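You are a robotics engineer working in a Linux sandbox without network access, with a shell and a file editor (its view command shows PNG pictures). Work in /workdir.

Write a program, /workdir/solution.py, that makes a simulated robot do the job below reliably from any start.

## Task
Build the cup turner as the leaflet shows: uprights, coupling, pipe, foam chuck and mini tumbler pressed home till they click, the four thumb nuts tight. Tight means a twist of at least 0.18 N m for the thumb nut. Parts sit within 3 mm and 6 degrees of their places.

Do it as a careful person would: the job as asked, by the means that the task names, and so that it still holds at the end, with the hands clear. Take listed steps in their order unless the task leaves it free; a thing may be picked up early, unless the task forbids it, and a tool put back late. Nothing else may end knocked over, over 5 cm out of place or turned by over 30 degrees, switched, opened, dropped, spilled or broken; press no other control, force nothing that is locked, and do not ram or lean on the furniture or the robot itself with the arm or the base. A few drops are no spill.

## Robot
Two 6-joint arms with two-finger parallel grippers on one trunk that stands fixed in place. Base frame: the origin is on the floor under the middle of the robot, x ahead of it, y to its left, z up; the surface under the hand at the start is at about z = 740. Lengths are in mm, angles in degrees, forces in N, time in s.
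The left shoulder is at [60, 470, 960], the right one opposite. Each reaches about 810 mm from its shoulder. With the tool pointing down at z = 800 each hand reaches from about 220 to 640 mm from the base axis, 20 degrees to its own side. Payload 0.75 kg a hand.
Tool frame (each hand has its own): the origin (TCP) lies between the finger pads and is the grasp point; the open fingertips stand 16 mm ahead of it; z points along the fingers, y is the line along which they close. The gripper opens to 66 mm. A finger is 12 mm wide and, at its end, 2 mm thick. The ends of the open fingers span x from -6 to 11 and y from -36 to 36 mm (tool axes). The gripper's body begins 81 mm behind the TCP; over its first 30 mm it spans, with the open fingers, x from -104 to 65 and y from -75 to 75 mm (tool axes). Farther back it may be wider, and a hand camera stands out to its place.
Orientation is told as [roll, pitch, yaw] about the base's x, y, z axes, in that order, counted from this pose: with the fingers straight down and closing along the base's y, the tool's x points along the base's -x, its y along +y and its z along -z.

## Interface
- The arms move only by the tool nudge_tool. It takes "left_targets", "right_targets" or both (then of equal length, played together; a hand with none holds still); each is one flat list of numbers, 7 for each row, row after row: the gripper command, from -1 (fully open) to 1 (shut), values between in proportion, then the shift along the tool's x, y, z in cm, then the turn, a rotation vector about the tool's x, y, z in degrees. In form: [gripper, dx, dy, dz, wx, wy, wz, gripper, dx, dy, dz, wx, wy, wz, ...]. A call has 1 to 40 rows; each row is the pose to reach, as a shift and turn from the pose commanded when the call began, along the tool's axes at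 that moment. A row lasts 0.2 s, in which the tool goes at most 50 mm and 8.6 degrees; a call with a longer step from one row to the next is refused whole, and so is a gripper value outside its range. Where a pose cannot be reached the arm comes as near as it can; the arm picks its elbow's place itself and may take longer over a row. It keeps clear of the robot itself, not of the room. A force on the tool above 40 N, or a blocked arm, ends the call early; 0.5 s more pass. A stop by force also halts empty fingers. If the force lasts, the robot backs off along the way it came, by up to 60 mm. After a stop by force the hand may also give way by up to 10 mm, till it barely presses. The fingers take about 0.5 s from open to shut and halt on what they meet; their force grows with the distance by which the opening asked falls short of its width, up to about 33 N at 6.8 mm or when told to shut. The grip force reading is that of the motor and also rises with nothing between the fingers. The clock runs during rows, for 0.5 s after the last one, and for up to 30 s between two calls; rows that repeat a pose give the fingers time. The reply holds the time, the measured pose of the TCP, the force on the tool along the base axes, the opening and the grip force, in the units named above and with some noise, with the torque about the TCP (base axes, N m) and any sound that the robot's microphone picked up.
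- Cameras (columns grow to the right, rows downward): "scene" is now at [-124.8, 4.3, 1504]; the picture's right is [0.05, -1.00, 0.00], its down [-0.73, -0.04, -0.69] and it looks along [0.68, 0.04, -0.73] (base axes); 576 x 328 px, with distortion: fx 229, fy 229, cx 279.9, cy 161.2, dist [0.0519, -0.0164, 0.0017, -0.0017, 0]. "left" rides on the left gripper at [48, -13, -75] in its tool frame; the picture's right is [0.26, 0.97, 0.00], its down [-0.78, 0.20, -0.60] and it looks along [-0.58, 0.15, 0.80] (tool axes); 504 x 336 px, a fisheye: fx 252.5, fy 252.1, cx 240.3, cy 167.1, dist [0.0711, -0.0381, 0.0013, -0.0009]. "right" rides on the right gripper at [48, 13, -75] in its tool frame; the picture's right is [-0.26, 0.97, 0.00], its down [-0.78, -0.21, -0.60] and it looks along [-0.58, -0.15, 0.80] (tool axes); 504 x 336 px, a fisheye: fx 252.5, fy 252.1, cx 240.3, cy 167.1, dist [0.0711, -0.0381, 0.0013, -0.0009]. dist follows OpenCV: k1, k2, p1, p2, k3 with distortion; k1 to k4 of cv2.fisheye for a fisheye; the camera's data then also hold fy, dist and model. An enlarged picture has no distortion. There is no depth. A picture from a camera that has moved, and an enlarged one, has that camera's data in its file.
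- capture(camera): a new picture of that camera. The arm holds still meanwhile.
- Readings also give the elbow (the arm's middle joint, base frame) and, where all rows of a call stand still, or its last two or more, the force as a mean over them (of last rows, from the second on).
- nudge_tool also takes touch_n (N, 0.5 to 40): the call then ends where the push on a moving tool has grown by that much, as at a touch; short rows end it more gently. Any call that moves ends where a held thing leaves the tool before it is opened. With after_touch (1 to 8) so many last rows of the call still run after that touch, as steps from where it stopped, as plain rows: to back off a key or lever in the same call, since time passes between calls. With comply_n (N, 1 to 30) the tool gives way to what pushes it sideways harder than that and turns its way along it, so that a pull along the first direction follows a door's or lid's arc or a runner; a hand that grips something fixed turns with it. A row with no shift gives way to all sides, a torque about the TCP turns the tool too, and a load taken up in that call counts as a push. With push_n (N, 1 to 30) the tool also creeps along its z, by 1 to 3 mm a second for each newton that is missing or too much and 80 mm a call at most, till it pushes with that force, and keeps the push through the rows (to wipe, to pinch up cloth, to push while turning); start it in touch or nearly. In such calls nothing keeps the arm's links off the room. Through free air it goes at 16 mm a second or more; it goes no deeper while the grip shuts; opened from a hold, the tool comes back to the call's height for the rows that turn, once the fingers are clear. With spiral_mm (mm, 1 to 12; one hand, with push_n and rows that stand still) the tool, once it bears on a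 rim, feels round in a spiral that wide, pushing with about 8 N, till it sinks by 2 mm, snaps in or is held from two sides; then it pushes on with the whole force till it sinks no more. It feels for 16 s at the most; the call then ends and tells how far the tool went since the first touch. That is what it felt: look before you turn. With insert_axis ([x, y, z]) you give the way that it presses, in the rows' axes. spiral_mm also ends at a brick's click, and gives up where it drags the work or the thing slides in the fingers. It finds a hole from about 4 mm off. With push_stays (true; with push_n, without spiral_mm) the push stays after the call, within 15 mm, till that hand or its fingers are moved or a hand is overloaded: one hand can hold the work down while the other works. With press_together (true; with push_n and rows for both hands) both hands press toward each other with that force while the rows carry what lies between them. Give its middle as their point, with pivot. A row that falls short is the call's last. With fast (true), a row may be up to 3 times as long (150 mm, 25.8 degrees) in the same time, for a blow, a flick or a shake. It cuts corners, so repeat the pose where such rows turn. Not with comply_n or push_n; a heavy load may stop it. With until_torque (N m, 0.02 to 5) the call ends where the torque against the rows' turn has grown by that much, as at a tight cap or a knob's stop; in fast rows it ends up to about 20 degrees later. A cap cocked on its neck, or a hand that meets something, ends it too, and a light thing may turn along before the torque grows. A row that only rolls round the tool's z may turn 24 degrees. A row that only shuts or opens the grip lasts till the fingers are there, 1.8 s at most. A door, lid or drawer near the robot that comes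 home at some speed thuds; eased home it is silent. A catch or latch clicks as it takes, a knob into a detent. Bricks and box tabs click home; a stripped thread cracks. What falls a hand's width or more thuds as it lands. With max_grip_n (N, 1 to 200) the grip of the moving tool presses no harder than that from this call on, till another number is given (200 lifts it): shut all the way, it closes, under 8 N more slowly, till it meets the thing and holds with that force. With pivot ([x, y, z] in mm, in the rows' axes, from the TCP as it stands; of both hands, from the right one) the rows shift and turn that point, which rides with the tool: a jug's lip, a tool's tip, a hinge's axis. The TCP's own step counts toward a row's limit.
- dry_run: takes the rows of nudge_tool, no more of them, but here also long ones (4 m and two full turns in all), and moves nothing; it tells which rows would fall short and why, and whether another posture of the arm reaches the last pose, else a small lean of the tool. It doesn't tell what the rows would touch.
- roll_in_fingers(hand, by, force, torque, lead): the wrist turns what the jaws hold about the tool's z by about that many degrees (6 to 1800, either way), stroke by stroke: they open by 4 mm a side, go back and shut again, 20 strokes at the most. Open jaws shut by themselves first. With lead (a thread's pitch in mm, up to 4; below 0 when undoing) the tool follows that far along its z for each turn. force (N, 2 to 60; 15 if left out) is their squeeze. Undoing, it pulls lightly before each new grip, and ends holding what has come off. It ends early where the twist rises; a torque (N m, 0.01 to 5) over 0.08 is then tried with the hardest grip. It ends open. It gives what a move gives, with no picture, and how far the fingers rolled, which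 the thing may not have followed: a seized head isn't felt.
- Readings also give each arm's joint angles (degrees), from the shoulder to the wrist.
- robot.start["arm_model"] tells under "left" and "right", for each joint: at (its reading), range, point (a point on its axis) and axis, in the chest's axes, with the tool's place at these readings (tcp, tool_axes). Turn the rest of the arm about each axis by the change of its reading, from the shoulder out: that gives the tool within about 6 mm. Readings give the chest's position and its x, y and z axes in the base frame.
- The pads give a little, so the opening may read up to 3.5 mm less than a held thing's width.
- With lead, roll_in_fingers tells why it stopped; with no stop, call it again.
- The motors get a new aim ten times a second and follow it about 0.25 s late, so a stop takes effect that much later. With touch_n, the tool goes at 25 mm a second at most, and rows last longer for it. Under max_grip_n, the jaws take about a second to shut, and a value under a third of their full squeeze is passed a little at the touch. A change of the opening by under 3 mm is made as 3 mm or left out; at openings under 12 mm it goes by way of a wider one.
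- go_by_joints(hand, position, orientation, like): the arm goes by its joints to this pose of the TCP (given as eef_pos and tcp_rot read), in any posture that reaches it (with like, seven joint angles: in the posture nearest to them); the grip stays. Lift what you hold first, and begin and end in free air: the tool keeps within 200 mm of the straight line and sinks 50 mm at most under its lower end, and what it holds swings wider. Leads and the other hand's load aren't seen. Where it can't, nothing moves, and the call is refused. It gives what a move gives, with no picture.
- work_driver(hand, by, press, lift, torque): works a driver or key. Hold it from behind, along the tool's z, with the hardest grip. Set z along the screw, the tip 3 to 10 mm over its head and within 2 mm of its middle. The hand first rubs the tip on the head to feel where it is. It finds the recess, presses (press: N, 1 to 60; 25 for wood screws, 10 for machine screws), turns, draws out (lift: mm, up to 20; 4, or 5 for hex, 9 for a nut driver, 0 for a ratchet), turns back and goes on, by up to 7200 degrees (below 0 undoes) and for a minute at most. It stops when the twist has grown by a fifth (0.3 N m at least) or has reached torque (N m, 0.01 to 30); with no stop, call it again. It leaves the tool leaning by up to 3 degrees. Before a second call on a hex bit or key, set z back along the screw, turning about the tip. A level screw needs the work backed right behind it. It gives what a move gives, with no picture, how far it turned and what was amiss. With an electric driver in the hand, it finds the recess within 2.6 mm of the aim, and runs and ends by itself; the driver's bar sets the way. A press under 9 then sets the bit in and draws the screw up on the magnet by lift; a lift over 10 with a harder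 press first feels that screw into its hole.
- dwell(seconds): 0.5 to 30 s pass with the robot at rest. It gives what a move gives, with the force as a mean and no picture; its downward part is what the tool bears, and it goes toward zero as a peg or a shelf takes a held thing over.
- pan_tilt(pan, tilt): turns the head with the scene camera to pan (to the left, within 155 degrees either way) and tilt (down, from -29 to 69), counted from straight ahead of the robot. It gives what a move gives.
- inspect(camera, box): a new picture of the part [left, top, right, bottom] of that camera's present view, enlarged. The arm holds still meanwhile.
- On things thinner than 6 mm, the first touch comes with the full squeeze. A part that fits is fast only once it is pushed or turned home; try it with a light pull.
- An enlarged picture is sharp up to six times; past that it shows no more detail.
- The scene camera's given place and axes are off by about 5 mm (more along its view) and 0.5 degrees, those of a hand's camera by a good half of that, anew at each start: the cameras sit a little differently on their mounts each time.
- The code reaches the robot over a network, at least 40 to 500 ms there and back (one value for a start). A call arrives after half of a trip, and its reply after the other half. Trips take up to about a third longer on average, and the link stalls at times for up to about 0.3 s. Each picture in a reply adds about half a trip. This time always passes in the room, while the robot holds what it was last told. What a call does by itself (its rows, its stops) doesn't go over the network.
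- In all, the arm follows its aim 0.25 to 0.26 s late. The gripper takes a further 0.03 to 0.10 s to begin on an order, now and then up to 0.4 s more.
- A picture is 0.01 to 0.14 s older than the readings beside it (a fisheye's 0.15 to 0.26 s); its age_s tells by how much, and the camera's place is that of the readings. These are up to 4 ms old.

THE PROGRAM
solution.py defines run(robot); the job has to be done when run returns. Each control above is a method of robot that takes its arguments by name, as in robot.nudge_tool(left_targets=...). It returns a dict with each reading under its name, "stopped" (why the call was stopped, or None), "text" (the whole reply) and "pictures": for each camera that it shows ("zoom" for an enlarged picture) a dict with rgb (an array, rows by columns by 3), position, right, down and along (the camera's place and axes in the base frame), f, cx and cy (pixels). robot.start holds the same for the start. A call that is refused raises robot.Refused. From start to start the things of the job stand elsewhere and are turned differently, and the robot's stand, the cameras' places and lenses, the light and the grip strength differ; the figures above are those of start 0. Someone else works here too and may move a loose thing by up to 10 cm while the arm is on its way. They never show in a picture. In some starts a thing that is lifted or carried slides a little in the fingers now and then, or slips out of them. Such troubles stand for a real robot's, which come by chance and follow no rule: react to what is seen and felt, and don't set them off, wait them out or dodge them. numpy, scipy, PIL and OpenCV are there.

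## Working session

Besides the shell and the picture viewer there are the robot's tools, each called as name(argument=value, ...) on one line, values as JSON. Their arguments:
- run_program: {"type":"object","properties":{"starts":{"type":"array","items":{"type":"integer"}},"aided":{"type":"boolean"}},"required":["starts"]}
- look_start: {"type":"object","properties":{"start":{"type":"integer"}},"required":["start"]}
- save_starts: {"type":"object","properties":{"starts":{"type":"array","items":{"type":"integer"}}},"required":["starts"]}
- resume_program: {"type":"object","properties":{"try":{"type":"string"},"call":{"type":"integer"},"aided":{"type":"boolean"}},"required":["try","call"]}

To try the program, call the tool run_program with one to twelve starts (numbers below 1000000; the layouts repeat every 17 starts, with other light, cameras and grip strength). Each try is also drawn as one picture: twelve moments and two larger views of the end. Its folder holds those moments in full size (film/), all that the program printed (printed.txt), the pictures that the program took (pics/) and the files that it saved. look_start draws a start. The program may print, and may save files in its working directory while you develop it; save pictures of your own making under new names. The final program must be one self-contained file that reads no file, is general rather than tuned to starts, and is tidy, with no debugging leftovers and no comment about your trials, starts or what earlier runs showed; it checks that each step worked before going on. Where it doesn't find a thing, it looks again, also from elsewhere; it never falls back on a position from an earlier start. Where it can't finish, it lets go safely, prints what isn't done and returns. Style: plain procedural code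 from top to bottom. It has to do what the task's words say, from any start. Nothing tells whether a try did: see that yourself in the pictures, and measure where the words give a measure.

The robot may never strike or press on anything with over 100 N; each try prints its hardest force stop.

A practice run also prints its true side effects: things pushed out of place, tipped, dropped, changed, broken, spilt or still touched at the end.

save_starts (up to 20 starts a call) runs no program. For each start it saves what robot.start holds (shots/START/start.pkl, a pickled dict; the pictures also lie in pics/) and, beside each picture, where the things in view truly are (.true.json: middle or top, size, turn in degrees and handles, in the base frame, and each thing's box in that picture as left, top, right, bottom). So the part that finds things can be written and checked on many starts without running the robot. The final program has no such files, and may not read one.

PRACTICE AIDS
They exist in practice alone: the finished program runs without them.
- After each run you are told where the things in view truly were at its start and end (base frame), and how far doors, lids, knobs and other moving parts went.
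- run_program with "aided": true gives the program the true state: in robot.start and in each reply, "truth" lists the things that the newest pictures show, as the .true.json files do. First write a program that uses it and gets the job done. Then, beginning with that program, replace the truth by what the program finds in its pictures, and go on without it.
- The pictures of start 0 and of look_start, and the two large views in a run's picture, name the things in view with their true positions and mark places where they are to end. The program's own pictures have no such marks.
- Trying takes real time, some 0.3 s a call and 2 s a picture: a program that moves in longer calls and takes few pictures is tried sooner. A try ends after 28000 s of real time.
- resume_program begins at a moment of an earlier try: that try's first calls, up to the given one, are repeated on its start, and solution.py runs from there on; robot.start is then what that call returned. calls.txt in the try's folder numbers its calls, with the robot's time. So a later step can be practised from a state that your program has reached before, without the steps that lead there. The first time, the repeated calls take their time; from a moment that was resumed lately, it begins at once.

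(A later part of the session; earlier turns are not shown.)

run_program(starts=[412,413,414,415,416,417,418,419,420,421,422,423])

```text
start 412: the program ran to its end; ended at 1970 s after 906 calls; force stops 0; side effects: none; picture: runs/059_start412/film.png
truly, at the start (base frame, mm): turner base middle [539.0, 2.0, 753.0], turned 104.0 degrees; motor clamp middle [461.0, 403.0, 767.0], turned -90.0 degrees; thick washer middle [369.0, 404.0, 760.0], turned 90.0 degrees; thick washer middle [369.0, 350.0, 760.0], turned 90.0 degrees; pipe clamp middle [461.0, 331.0, 760.0], turned -90.0 degrees; thick washer middle [369.0, 296.0, 760.0], turned 90.0 degrees; thick washer middle [369.0, 242.0, 760.0], turned 90.0 degrees; gear motor middle [581.0, 255.0, 777.0], turned 179.0 degrees; drip pan middle [466.0, -307.0, 758.0], turned -100.0 degrees; cord peg middle [449.0, -411.0, 786.0], turned 80.0 degrees; cord peg middle [443.0, -447.0, 786.0], turned 80.0 degrees; motor upright middle [581.0, 404.0, 823.0], turned -90.0 degrees; thumb nut middle [402.0, -265.0, 762.0], turned 80.0 degrees; thumb nut middle [393.0, -318.0, 762.0], turned 80.0 degrees; pipe upright middle [581.0, 332.0, 816.0], turned -90.0 degrees; thumb nut middle [384.0, -371.0, 762.0], turned 80.0 degrees
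truly, at the end (base frame, mm): turner base middle [358.0, 38.0, 753.0], turned -90.0 degrees; motor clamp middle [356.0, 164.0, 859.0], turned -91.0 degrees; thick washer middle [397.0, 163.0, 879.0], turned 88.0 degrees; thick washer middle [318.0, 163.0, 879.0], turned 91.0 degrees; pipe clamp middle [358.0, 46.0, 852.0], turned -90.0 degrees; thick washer middle [397.0, 47.0, 865.0], turned 16.0 degrees; thick washer middle [318.0, 46.0, 865.0], turned 90.0 degrees; gear motor middle [357.0, 154.0, 841.0], turned -179.0 degrees; drip pan middle [358.0, -47.0, 770.0], turned -90.0 degrees; cord peg middle [405.0, 105.0, 781.0], turned 166.0 degrees; cord peg middle [310.0, 104.0, 781.0], turned -165.0 degrees; motor upright middle [357.0, 163.0, 820.0], turned -90.0 degrees; thumb nut middle [397.0, 163.0, 888.0], turned -24.0 degrees; thumb nut middle [317.0, 163.0, 888.0], turned -148.0 degrees; pipe upright middle [358.0, 46.0, 813.0], turned -90.0 degrees; thumb nut middle [398.0, 46.0, 874.0], turned 159.0 degrees
Setback: the cord peg is not seen in the fingers.
Setback: the base is not where it was.
The cup turner is built.

start 413: the program ran to its end; ended at 1807 s after 880 calls; force stops 0; side effects: none; picture: runs/059_start413/film.png
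truly, at the start (base frame, mm): turner base middle [532.0, 120.0, 753.0], turned -91.0 degrees; motor clamp middle [536.0, 542.0, 767.0], turned -176.0 degrees; thick washer middle [423.0, 541.0, 760.0], turned 90.0 degrees; thick washer middle [423.0, 487.0, 760.0], turned 90.0 degrees; pipe clamp middle [515.0, 468.0, 760.0], turned -90.0 degrees; thick washer middle [423.0, 433.0, 760.0], turned 90.0 degrees; thick washer middle [423.0, 379.0, 760.0], turned 90.0 degrees; gear motor middle [635.0, 391.0, 777.0], turned 179.0 degrees; drip pan middle [504.0, -145.0, 758.0], turned -94.0 degrees; cord peg middle [497.0, -251.0, 786.0], turned 86.0 degrees; cord peg middle [495.0, -286.0, 786.0], turned 86.0 degrees; motor upright middle [635.0, 540.0, 823.0], turned -90.0 degrees; thumb nut middle [411.0, -100.0, 757.0], turned -148.0 degrees; thumb nut middle [432.0, -163.0, 762.0], turned 86.0 degrees; pipe upright middle [635.0, 468.0, 816.0], turned -90.0 degrees; thumb nut middle [455.0, -316.0, 749.0], turned -82.0 degrees
truly, at the end (base frame, mm): turner base middle [420.0, 116.0, 753.0], turned -88.0 degrees; motor clamp middle [415.0, 241.0, 859.0], turned 92.0 degrees; thick washer middle [454.0, 242.0, 879.0], turned 76.0 degrees; thick washer middle [375.0, 239.0, 879.0], turned 77.0 degrees; pipe clamp middle [421.0, 123.0, 852.0], turned -87.0 degrees; thick washer middle [460.0, 125.0, 865.0], turned 107.0 degrees; thick washer middle [381.0, 122.0, 865.0], turned 77.0 degrees; gear motor middle [415.0, 231.0, 841.0], turned -177.0 degrees; drip pan middle [424.0, 31.0, 770.0], turned -88.0 degrees; cord peg middle [466.0, 183.0, 781.0], turned 154.0 degrees; cord peg middle [369.0, 179.0, 781.0], turned -176.0 degrees; motor upright middle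 [415.0, 240.0, 820.0], turned 92.0 degrees; thumb nut middle [455.0, 242.0, 888.0], turned -140.0 degrees; thumb nut middle [375.0, 239.0, 888.0], turned 156.0 degrees; pipe upright middle [420.0, 124.0, 813.0], turned -87.0 degrees; thumb nut middle [380.0, 122.0, 874.0], turned -42.0 degrees
Setback: the move was stopped: stopped in row 5 (left hand): the held thing left the tool; the commanded pose is now the measured one.
Setback: the base is not where it was.
Setback: the motor upright did not go in.
The cup turner is built.

start 414: the program ran to its end; ended at 1773 s after 872 calls; force stops 0; side effects: none; picture: runs/059_start414/film.png
truly, at the start (base frame, mm): turner base middle [462.0, 27.0, 753.0], turned -154.0 degrees; motor clamp middle [414.0, 476.0, 767.0], turned -112.0 degrees; thick washer middle [322.0, 449.0, 760.0], turned 89.0 degrees; thick washer middle [321.0, 395.0, 760.0], turned 89.0 degrees; pipe clamp middle [413.0, 375.0, 760.0], turned -91.0 degrees; thick washer middle [321.0, 341.0, 760.0], turned 89.0 degrees; thick washer middle [320.0, 287.0, 760.0], turned 89.0 degrees; gear motor middle [532.0, 297.0, 777.0], turned 178.0 degrees; drip pan middle [422.0, -249.0, 758.0], turned -101.0 degrees; cord peg middle [403.0, -354.0, 786.0], turned 79.0 degrees; cord peg middle [396.0, -389.0, 786.0], turned 79.0 degrees; motor upright middle [534.0, 446.0, 823.0], turned -91.0 degrees; thumb nut middle [373.0, -182.0, 757.0], turned 52.0 degrees; thumb nut middle [353.0, -243.0, 758.0], turned -169.0 degrees; pipe upright middle [533.0, 374.0, 816.0], turned -91.0 degrees; thumb nut middle [361.0, -346.0, 757.0], turned -19.0 degrees
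truly, at the end (base frame, mm): turner base middle [299.0, 40.0, 753.0], turned -93.0 degrees; motor clamp middle [307.0, 164.0, 859.0], turned -93.0 degrees; thick washer middle [346.0, 162.0, 879.0], turned 85.0 degrees; thick washer middle [267.0, 167.0, 879.0], turned 72.0 degrees; pipe clamp middle [299.0, 48.0, 852.0], turned -93.0 degrees; thick washer middle [339.0, 46.0, 865.0], turned 115.0 degrees; thick washer middle [259.0, 50.0, 865.0], turned 101.0 degrees; gear motor middle [305.0, 155.0, 841.0], turned -3.0 degrees; drip pan middle [295.0, -45.0, 770.0], turned -93.0 degrees; cord peg middle [351.0, 103.0, 781.0], turned 162.0 degrees; cord peg middle [254.0, 108.0, 781.0], turned -157.0 degrees; motor upright middle [306.0, 165.0, 820.0], turned -93.0 degrees; thumb nut middle [346.0, 162.0, 888.0], turned 35.0 degrees; thumb nut middle [266.0, 167.0, 888.0], turned -144.0 degrees; pipe upright middle [299.0, 48.0, 813.0], turned -93.0 degrees; thumb nut middle [339.0, 46.0, 874.0], turned -143.0 degrees
The cup turner is built.

start 415: the program ran to its end; ended at 1662 s after 907 calls; force stops 0; side effects: none; picture: runs/059_start415/film.png
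truly, at the start (base frame, mm): turner base middle [527.0, -2.0, 753.0], turned 63.0 degrees; motor clamp middle [529.0, 363.0, 767.0], turned -95.0 degrees; thick washer middle [423.0, 391.0, 760.0], turned 90.0 degrees; thick washer middle [423.0, 337.0, 760.0], turned 90.0 degrees; pipe clamp middle [515.0, 318.0, 760.0], turned -90.0 degrees; thick washer middle [423.0, 283.0, 760.0], turned 90.0 degrees; thick washer middle [423.0, 229.0, 760.0], turned 90.0 degrees; gear motor middle [635.0, 241.0, 777.0], turned 179.0 degrees; drip pan middle [497.0, -300.0, 758.0], turned -90.0 degrees; cord peg middle [497.0, -406.0, 786.0], turned 90.0 degrees; cord peg middle [497.0, -442.0, 786.0], turned 90.0 degrees; motor upright middle [641.0, 524.0, 756.0], turned -130.0 degrees; thumb nut middle [402.0, -237.0, 757.0], turned -40.0 degrees; thumb nut middle [442.0, -321.0, 759.0], turned -162.0 degrees; pipe upright middle [635.0, 318.0, 816.0], turned -90.0 degrees; thumb nut middle [398.0, -372.0, 757.0], turned 3.0 degrees
truly, at the end (base frame, mm): turner base middle [429.0, -53.0, 753.0], turned -88.0 degrees; motor clamp middle [425.0, 72.0, 859.0], turned -88.0 degrees; thick washer middle [465.0, 73.0, 879.0], turned 106.0 degrees; thick washer middle [386.0, 71.0, 879.0], turned 77.0 degrees; pipe clamp middle [428.0, -43.0, 852.0], turned -89.0 degrees; thick washer middle [469.0, -43.0, 865.0], turned 33.0 degrees; thick washer middle [389.0, -45.0, 865.0], turned 86.0 degrees; gear motor middle [425.0, 63.0, 841.0], turned -178.0 degrees; drip pan middle [430.0, -137.0, 770.0], turned -88.0 degrees; cord peg middle [475.0, 14.0, 781.0], turned -106.0 degrees; cord peg middle [379.0, 12.0, 781.0], turned -163.0 degrees; motor upright middle [425.0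, 72.0, 820.0], turned -89.0 degrees; thumb nut middle [465.0, 73.0, 888.0], turned -23.0 degrees; thumb nut middle [385.0, 71.0, 888.0], turned -136.0 degrees; pipe upright middle [429.0, -45.0, 813.0], turned -89.0 degrees; thumb nut middle [469.0, -44.0, 874.0], turned -35.0 degrees
Setback: something is in the hand's way.
The cup turner is built.

start 416: the program ran to its end; ended at 1995 s after 940 calls; force stops 0; side effects: none; picture: runs/059_start416/film.png
truly, at the start (base frame, mm): turner base middle [483.0, 56.0, 753.0], turned -151.0 degrees; motor clamp middle [439.0, 528.0, 764.0], turned 140.0 degrees; thick washer middle [373.0, 491.0, 760.0], turned 90.0 degrees; thick washer middle [373.0, 437.0, 760.0], turned 90.0 degrees; pipe clamp middle [454.0, 434.0, 760.0], turned 104.0 degrees; thick washer middle [373.0, 383.0, 760.0], turned 90.0 degrees; thick washer middle [373.0, 329.0, 760.0], turned 90.0 degrees; gear motor middle [585.0, 341.0, 777.0], turned 1.0 degrees; drip pan middle [455.0, -212.0, 758.0], turned -90.0 degrees; cord peg middle [456.0, -318.0, 786.0], turned 90.0 degrees; cord peg middle [456.0, -354.0, 786.0], turned 90.0 degrees; motor upright middle [578.0, 612.0, 756.0], turned 88.0 degrees; thumb nut middle [343.0, -192.0, 749.0], turned 31.0 degrees; thumb nut middle [361.0, -247.0, 757.0], turned 134.0 degrees; pipe upright middle [585.0, 418.0, 816.0], turned -90.0 degrees; thumb nut middle [392.0, -302.0, 759.0], turned -89.0 degrees
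truly, at the end (base frame, mm): turner base middle [361.0, 46.0, 753.0], turned -90.0 degrees; motor clamp middle [361.0, 172.0, 859.0], turned 90.0 degrees; thick washer middle [401.0, 171.0, 879.0], turned 91.0 degrees; thick washer middle [322.0, 170.0, 879.0], turned 89.0 degrees; pipe clamp middle [360.0, 54.0, 852.0], turned 89.0 degrees; thick washer middle [401.0, 54.0, 865.0], turned 120.0 degrees; thick washer middle [321.0, 54.0, 865.0], turned 92.0 degrees; gear motor middle [362.0, 161.0, 840.0], turned 180.0 degrees; drip pan middle [361.0, -40.0, 770.0], turned -90.0 degrees; cord peg middle [409.0, 112.0, 781.0], turned -179.0 degrees; cord peg middle [313.0, 112.0, 781.0], turned 89.0 degrees; motor upright middle [362.0, 171.0, 820.0], turned -90.0 degrees; thumb nut middle [402.0, 171.0, 888.0], turned 21.0 degrees; thumb nut middle [322.0, 171.0, 888.0], turned 94.0 degrees; pipe upright middle [361.0, 54.0, 813.0], turned -90.0 degrees; thumb nut middle [401.0, 53.0, 874.0], turned 84.0 degrees
Setback: the base is not where it was.
Setback: the base is not where it was.
Setback: the base is not where it was.
The cup turner is built.

start 417: the program ran to its end; ended at 1564 s after 772 calls; force stops 0; side effects: kit nut is still touched; picture: runs/059_start417/film.png
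truly, at the start (base frame, mm): turner base middle [481.0, 89.0, 753.0], turned -15.0 degrees; motor clamp middle [428.0, 478.0, 764.0], turned -29.0 degrees; thick washer middle [323.0, 441.0, 760.0], turned 90.0 degrees; thick washer middle [323.0, 387.0, 760.0], turned 90.0 degrees; pipe clamp middle [415.0, 368.0, 760.0], turned -90.0 degrees; thick washer middle [323.0, 333.0, 760.0], turned 90.0 degrees; thick washer middle [323.0, 279.0, 760.0], turned 90.0 degrees; gear motor middle [535.0, 291.0, 777.0], turned 179.0 degrees; drip pan middle [424.0, -253.0, 758.0], turned -94.0 degrees; cord peg middle [416.0, -358.0, 786.0], turned 86.0 degrees; cord peg middle [414.0, -394.0, 786.0], turned 86.0 degrees; motor upright middle [535.0, 440.0, 823.0], turned -90.0 degrees; thumb nut middle [317.0, -182.0, 751.0], turned -63.0 degrees; thumb nut middle [313.0, -269.0, 753.0], turned 61.0 degrees; pipe upright middle [535.0, 368.0, 816.0], turned -90.0 degrees; thumb nut middle [303.0, -352.0, 754.0], turned -15.0 degrees
truly, at the end (base frame, mm): turner base middle [305.0, 50.0, 753.0], turned -90.0 degrees; motor clamp middle [304.0, 175.0, 859.0], turned -89.0 degrees; thick washer middle [344.0, 175.0, 879.0], turned 91.0 degrees; thick washer middle [264.0, 175.0, 879.0], turned 92.0 degrees; pipe clamp middle [304.0, 59.0, 852.0], turned -89.0 degrees; thick washer middle [345.0, 59.0, 865.0], turned 124.0 degrees; thick washer middle [265.0, 57.0, 865.0], turned 90.0 degrees; gear motor middle [304.0, 165.0, 841.0], turned 139.0 degrees; drip pan middle [304.0, -36.0, 770.0], turned -90.0 degrees; cord peg middle [353.0, 116.0, 781.0], turned -170.0 degrees; cord peg middle [257.0, 115.0, 781.0], turned -165.0 degrees; motor upright middle [304.0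, 175.0, 820.0], turned -90.0 degrees; thumb nut middle [345.0, 59.0, 874.0], turned 143.0 degrees; thumb nut middle [344.0, 175.0, 888.0], turned -84.0 degrees; pipe upright middle [305.0, 58.0, 813.0], turned -89.0 degrees; thumb nut middle [306.0, -406.0, 960.0], turned -1.0 degrees
Setback: the thumb nut is not where it was.
Setback: something is in the hand's way.
Setback: something is in the hand's way.
Setback: something is in the hand's way.
Setback: something is in the hand's way.
Setback: something is in the hand's way.
Setback: something is in the hand's way.
Setback: something is in the hand's way.
Setback: something is in the hand's way.
Setback: something is in the hand's way.
Setback: something is in the hand's way.
Setback: something is in the hand's way.
Giving up, as it failed 12 times.
Not done: thumb nut, foam chuck, tumbler

start 418: the program ran to its end; ended at 1883 s after 903 calls; force stops 0; side effects: none; picture: runs/059_start418/film.png
truly, at the start (base frame, mm): turner base middle [468.0, 58.0, 753.0], turned 163.0 degrees; motor clamp middle [431.0, 497.0, 767.0], turned -19.0 degrees; thick washer middle [323.0, 491.0, 760.0], turned 90.0 degrees; thick washer middle [323.0, 437.0, 760.0], turned 90.0 degrees; pipe clamp middle [415.0, 418.0, 760.0], turned -90.0 degrees; thick washer middle [323.0, 383.0, 760.0], turned 90.0 degrees; thick washer middle [323.0, 329.0, 760.0], turned 90.0 degrees; gear motor middle [535.0, 341.0, 777.0], turned 179.0 degrees; drip pan middle [399.0, -200.0, 758.0], turned -90.0 degrees; cord peg middle [400.0, -306.0, 786.0], turned 90.0 degrees; cord peg middle [400.0, -342.0, 786.0], turned 90.0 degrees; motor upright middle [594.0, 492.0, 823.0], turned 55.0 degrees; thumb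 nut middle [285.0, -179.0, 754.0], turned -41.0 degrees; thumb nut middle [361.0, -290.0, 757.0], turned 71.0 degrees; pipe upright middle [535.0, 418.0, 816.0], turned -90.0 degrees; thumb nut middle [291.0, -370.0, 749.0], turned -85.0 degrees
truly, at the end (base frame, mm): turner base middle [331.0, 64.0, 753.0], turned -83.0 degrees; motor clamp middle [316.0, 189.0, 859.0], turned -83.0 degrees; thick washer middle [356.0, 193.0, 879.0], turned 79.0 degrees; thick washer middle [278.0, 184.0, 879.0], turned 83.0 degrees; pipe clamp middle [331.0, 72.0, 852.0], turned -83.0 degrees; thick washer middle [370.0, 77.0, 865.0], turned 111.0 degrees; thick washer middle [291.0, 68.0, 865.0], turned 95.0 degrees; gear motor middle [318.0, 179.0, 840.0], turned 5.0 degrees; drip pan middle [343.0, -21.0, 770.0], turned -83.0 degrees; cord peg middle [371.0, 136.0, 781.0], turned -173.0 degrees; cord peg middle [276.0, 124.0, 781.0], turned -159.0 degrees; motor upright middle [317.0, 189.0, 820.0], turned 97.0 degrees; thumb nut middle [291.0, 68.0, 874.0], turned -82.0 degrees; thumb nut middle [277.0, 184.0, 888.0], turned 40.0 degrees; pipe upright middle [330.0, 72.0, 813.0], turned -84.0 degrees; thumb nut middle [356.0, 193.0, 888.0], turned -138.0 degrees
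Setback: the thumb nut was missed by the fingers.
The cup turner is built.

start 419: the program ran to its end; ended at 1713 s after 839 calls; force stops 0; side effects: none; picture: runs/059_start419/film.png
truly, at the start (base frame, mm): turner base middle [578.0, 138.0, 753.0], turned 147.0 degrees; motor clamp middle [540.0, 575.0, 764.0], turned -20.0 degrees; pipe clamp middle [515.0, 468.0, 760.0], turned -90.0 degrees; thick washer middle [423.0, 379.0, 760.0], turned 90.0 degrees; gear motor middle [635.0, 391.0, 777.0], turned 179.0 degrees; drip pan middle [522.0, -167.0, 758.0], turned -105.0 degrees; cord peg middle [494.0, -269.0, 786.0], turned 75.0 degrees; cord peg middle [485.0, -304.0, 786.0], turned 75.0 degrees; motor upright middle [635.0, 540.0, 823.0], turned -90.0 degrees; thumb nut middle [465.0, -85.0, 757.0], turned -114.0 degrees; thumb nut middle [448.0, -171.0, 762.0], turned 75.0 degrees; pipe upright middle [635.0, 468.0, 816.0], turned -90.0 degrees; thumb nut middle [410.0, -212.0, 757.0], turned -85.0 degrees; thumb nut middle [422.0, -321.0, 749.0], turned -17.0 degrees; brass coupling middle [515.0, 392.0, 770.0], turned 179.0 degrees; turner pipe middle [669.0, -256.0, 772.0], turned -15.0 degrees
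truly, at the end (base frame, mm): turner base middle [419.0, 134.0, 753.0], turned -90.0 degrees; motor clamp middle [421.0, 258.0, 859.0], turned -91.0 degrees; thick washer middle [380.0, 259.0, 879.0], turned 73.0 degrees; pipe clamp middle [420.0, 141.0, 852.0], turned -90.0 degrees; thick washer middle [459.0, 142.0, 865.0], turned 90.0 degrees; thick washer middle [380.0, 142.0, 865.0], turned 89.0 degrees; gear motor middle [420.0, 249.0, 841.0], turned -179.0 degrees; drip pan middle [419.0, 48.0, 770.0], turned -91.0 degrees; cord peg middle [468.0, 199.0, 781.0], turned -75.0 degrees; cord peg middle [371.0, 200.0, 781.0], turned -91.0 degrees; motor upright middle [420.0, 259.0, 820.0], turned -91.0 degrees; thumb nut middle [460.0, 258.0, 888.0], turned -84.0 degrees; thumb nut middle [380.0, 259.0, 888.0], turned 111.0 degrees; pipe upright middle [419.0, 142.0, 813.0], turned -90.0 degrees; thumb nut middle [459.0, 141.0, 874.0], turned -22.0 degrees; thumb nut middle [379.0, 142.0, 874.0], turned 35.0 degrees
The cup turner is built.

start 420: the program ran to its end; ended at 1946 s after 965 calls; force stops 0; side effects: none; picture: runs/059_start420/film.png
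truly, at the start (base frame, mm): turner base middle [502.0, 38.0, 753.0], turned -119.0 degrees; motor clamp middle [446.0, 462.0, 764.0], turned 41.0 degrees; thick washer middle [365.0, 428.0, 760.0], turned 93.0 degrees; thick washer middle [368.0, 374.0, 760.0], turned 93.0 degrees; pipe clamp middle [461.0, 361.0, 760.0], turned -87.0 degrees; thick washer middle [371.0, 320.0, 760.0], turned 93.0 degrees; thick washer middle [375.0, 266.0, 760.0], turned 93.0 degrees; gear motor middle [586.0, 291.0, 777.0], turned -177.0 degrees; drip pan middle [456.0, -262.0, 758.0], turned -99.0 degrees; cord peg middle [439.0, -367.0, 786.0], turned 81.0 degrees; cord peg middle [433.0, -403.0, 786.0], turned 81.0 degrees; motor upright middle [577.0, 440.0, 823.0], turned -87.0 degrees; thumb nut middle [390.0, -176.0, 749.0], turned -105.0 degrees; thumb nut middle [345.0, -250.0, 754.0], turned -110.0 degrees; pipe upright middle [581.0, 368.0, 816.0], turned -87.0 degrees; thumb nut middle [327.0, -418.0, 749.0], turned 70.0 degrees
truly, at the end (base frame, mm): turner base middle [359.0, 48.0, 753.0], turned -87.0 degrees; motor clamp middle [353.0, 173.0, 859.0], turned -87.0 degrees; thick washer middle [392.0, 175.0, 879.0], turned 94.0 degrees; thick washer middle [312.0, 171.0, 879.0], turned 95.0 degrees; pipe clamp middle [359.0, 56.0, 852.0], turned -87.0 degrees; thick washer middle [398.0, 58.0, 865.0], turned 124.0 degrees; thick washer middle [319.0, 54.0, 865.0], turned 93.0 degrees; gear motor middle [352.0, 163.0, 840.0], turned -176.0 degrees; drip pan middle [364.0, -36.0, 770.0], turned -87.0 degrees; cord peg middle [403.0, 117.0, 781.0], turned -176.0 degrees; cord peg middle [308.0, 111.0, 781.0], turned 94.0 degrees; motor upright middle [352.0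, 173.0, 820.0], turned -87.0 degrees; thumb nut middle [392.0, 175.0, 888.0], turned -140.0 degrees; thumb nut middle [319.0, 53.0, 874.0], turned 41.0 degrees; pipe upright middle [359.0, 56.0, 813.0], turned -86.0 degrees; thumb nut middle [398.0, 58.0, 874.0], turned 103.0 degrees
Setback: no grip on the thumb nut leads to its place.
Setback: the base is not where it was.
The cup turner is built.

start 421: the program ran to its end; ended at 2576 s after 1126 calls; force stops 0; side effects: none; picture: runs/059_start421/film.png
truly, at the start (base frame, mm): turner base middle [591.0, 186.0, 753.0], turned 148.0 degrees; motor clamp middle [576.0, 550.0, 767.0], turned -40.0 degrees; thick washer middle [473.0, 541.0, 760.0], turned 90.0 degrees; thick washer middle [473.0, 487.0, 760.0], turned 90.0 degrees; pipe clamp middle [565.0, 468.0, 760.0], turned -90.0 degrees; thick washer middle [473.0, 433.0, 760.0], turned 90.0 degrees; thick washer middle [473.0, 379.0, 760.0], turned 90.0 degrees; gear motor middle [685.0, 391.0, 777.0], turned 179.0 degrees; drip pan middle [550.0, -158.0, 758.0], turned -90.0 degrees; cord peg middle [551.0, -264.0, 786.0], turned 90.0 degrees; cord peg middle [551.0, -300.0, 786.0], turned 90.0 degrees; motor upright middle [685.0, 540.0, 823.0], turned -90.0 degrees; thumb nut middle [473.0, -58.0, 748.0], turned 154.0 degrees; thumb nut middle [410.0, -157.0, 748.0], turned 0.0 degrees; pipe upright middle [685.0, 468.0, 816.0], turned -90.0 degrees; thumb nut middle [481.0, -236.0, 762.0], turned 90.0 degrees
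truly, at the end (base frame, mm): turner base middle [465.0, 110.0, 753.0], turned -89.0 degrees; motor clamp middle [462.0, 234.0, 859.0], turned -89.0 degrees; thick washer middle [502.0, 235.0, 879.0], turned 76.0 degrees; pipe clamp middle [465.0, 117.0, 852.0], turned -89.0 degrees; thick washer middle [425.0, 117.0, 865.0], turned 77.0 degrees; gear motor middle [462.0, 225.0, 840.0], turned -179.0 degrees; drip pan middle [467.0, 25.0, 770.0], turned 91.0 degrees; cord peg middle [416.0, 174.0, 781.0], turned -164.0 degrees; motor upright middle [462.0, 235.0, 820.0], turned -89.0 degrees; thumb nut middle [425.0, 117.0, 874.0], turned 95.0 degrees; thumb nut middle [502.0, 236.0, 888.0], turned 39.0 degrees; pipe upright middle [465.0, 118.0, 813.0], turned -89.0 degrees; thumb nut middle [422.0, 234.0, 888.0], turned 99.0 degrees; thumb nut middle [505.0, 118.0, 874.0], turned -142.0 degrees; brass coupling middle [463.0, 201.0, 840.0], turned -179.0 degrees; turner pipe middle [465.0, 105.0, 840.0], turned -179.0 degrees
Setback: no grip on the thumb nut leads to its place.
Setback: no grip on the foam chuck leads to its place.
Setback: the foam chuck slipped out.
Setback: the move was stopped: stopped in row 8 (right hand): the held thing left the tool; the commanded pose is now the measured one.
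Setback: the foam chuck is not seen in the fingers.
The cup turner is built.

start 422: the program ran to its end; ended at 1713 s after 862 calls; force stops 0; side effects: none; picture: runs/059_start422/film.png
truly, at the start (base frame, mm): turner base middle [562.0, -108.0, 753.0], turned -90.0 degrees; motor clamp middle [457.0, 385.0, 764.0], turned -141.0 degrees; thick washer middle [373.0, 341.0, 760.0], turned 90.0 degrees; thick washer middle [373.0, 287.0, 760.0], turned 90.0 degrees; pipe clamp middle [318.0, 304.0, 750.0], turned -1.0 degrees; thick washer middle [373.0, 233.0, 760.0], turned 90.0 degrees; thick washer middle [373.0, 179.0, 760.0], turned 90.0 degrees; gear motor middle [585.0, 191.0, 777.0], turned 179.0 degrees; drip pan middle [462.0, -365.0, 758.0], turned -92.0 degrees; cord peg middle [458.0, -471.0, 786.0], turned 88.0 degrees; cord peg middle [457.0, -507.0, 786.0], turned 88.0 degrees; motor upright middle [644.0, 353.0, 823.0], turned 11.0 degrees; thumb nut middle [363.0, -287.0, 749.0], turned -59.0 degrees; thumb nut middle [392.0, -385.0, 762.0], turned 88.0 degrees; pipe upright middle [585.0, 268.0, 816.0], turned -90.0 degrees; thumb nut middle [372.0, -443.0, 758.0], turned -134.0 degrees
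truly, at the end (base frame, mm): turner base middle [350.0, -119.0, 753.0], turned -89.0 degrees; motor clamp middle [348.0, 6.0, 859.0], turned 91.0 degrees; thick washer middle [387.0, 7.0, 879.0], turned 106.0 degrees; thick washer middle [308.0, 5.0, 879.0], turned 94.0 degrees; pipe clamp middle [350.0, -111.0, 852.0], turned 91.0 degrees; thick washer middle [390.0, -110.0, 864.0], turned 31.0 degrees; thick washer middle [310.0, -111.0, 864.0], turned 106.0 degrees; gear motor middle [348.0, -3.0, 840.0], turned -179.0 degrees; drip pan middle [351.0, -205.0, 770.0], turned -89.0 degrees; cord peg middle [397.0, -52.0, 781.0], turned 121.0 degrees; cord peg middle [301.0, -54.0, 781.0], turned 151.0 degrees; motor upright middle [348.0, 6.0, 820.0], turned 91.0 degrees; thumb nut middle [310.0, -111.0, 874.0], turned -142.0 degrees; thumb nut middle [308.0, 6.0, 888.0], turned -25.0 degrees; pipe upright middle [350.0, -111.0, 813.0], turned -89.0 degrees; thumb nut middle [390.0, -110.0, 874.0], turned -142.0 degrees
The cup turner is built.

start 423: the program ran to its end; ended at 1572 s after 833 calls; force stops 0; side effects: none; picture: runs/059_start423/film.png
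truly, at the start (base frame, mm): turner base middle [449.0, 60.0, 753.0], turned 146.0 degrees; motor clamp middle [413.0, 488.0, 767.0], turned -89.0 degrees; thick washer middle [321.0, 487.0, 760.0], turned 91.0 degrees; thick washer middle [322.0, 433.0, 760.0], turned 91.0 degrees; pipe clamp middle [414.0, 416.0, 760.0], turned -89.0 degrees; thick washer middle [322.0, 379.0, 760.0], turned 91.0 degrees; thick washer middle [323.0, 325.0, 760.0], turned 91.0 degrees; gear motor middle [535.0, 341.0, 777.0], turned 180.0 degrees; drip pan middle [425.0, -206.0, 758.0], turned -89.0 degrees; cord peg middle [427.0, -312.0, 786.0], turned 91.0 degrees; cord peg middle [427.0, -348.0, 786.0], turned 91.0 degrees; motor upright middle [533.0, 490.0, 823.0], turned -89.0 degrees; thumb nut middle [355.0, -176.0, 762.0], turned 91.0 degrees; thumb nut middle [360.0, -132.0, 750.0], turned -104.0 degrees; pipe upright middle [534.0, 418.0, 816.0], turned -89.0 degrees; thumb nut middle [365.0, -328.0, 759.0], turned 162.0 degrees
truly, at the end (base frame, mm): turner base middle [307.0, 88.0, 753.0], turned -89.0 degrees; motor clamp middle [305.0, 213.0, 859.0], turned -89.0 degrees; thick washer middle [344.0, 214.0, 879.0], turned 77.0 degrees; thick washer middle [265.0, 211.0, 879.0], turned 92.0 degrees; pipe clamp middle [306.0, 95.0, 852.0], turned -89.0 degrees; thick washer middle [346.0, 96.0, 865.0], turned 106.0 degrees; thick washer middle [268.0, 95.0, 865.0], turned 93.0 degrees; gear motor middle [305.0, 203.0, 841.0], turned -1.0 degrees; drip pan middle [309.0, 2.0, 770.0], turned -89.0 degrees; cord peg middle [354.0, 155.0, 781.0], turned -178.0 degrees; cord peg middle [258.0, 153.0, 781.0], turned -134.0 degrees; motor upright middle [305.0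, 213.0, 820.0], turned -89.0 degrees; thumb nut middle [345.0, 214.0, 888.0], turned 94.0 degrees; thumb nut middle [265.0, 212.0, 888.0], turned -143.0 degrees; pipe upright middle [307.0, 96.0, 813.0], turned -89.0 degrees; thumb nut middle [267.0, 95.0, 874.0], turned 155.0 degrees
Setback: the base is not where it was.
The cup turner is built.
```

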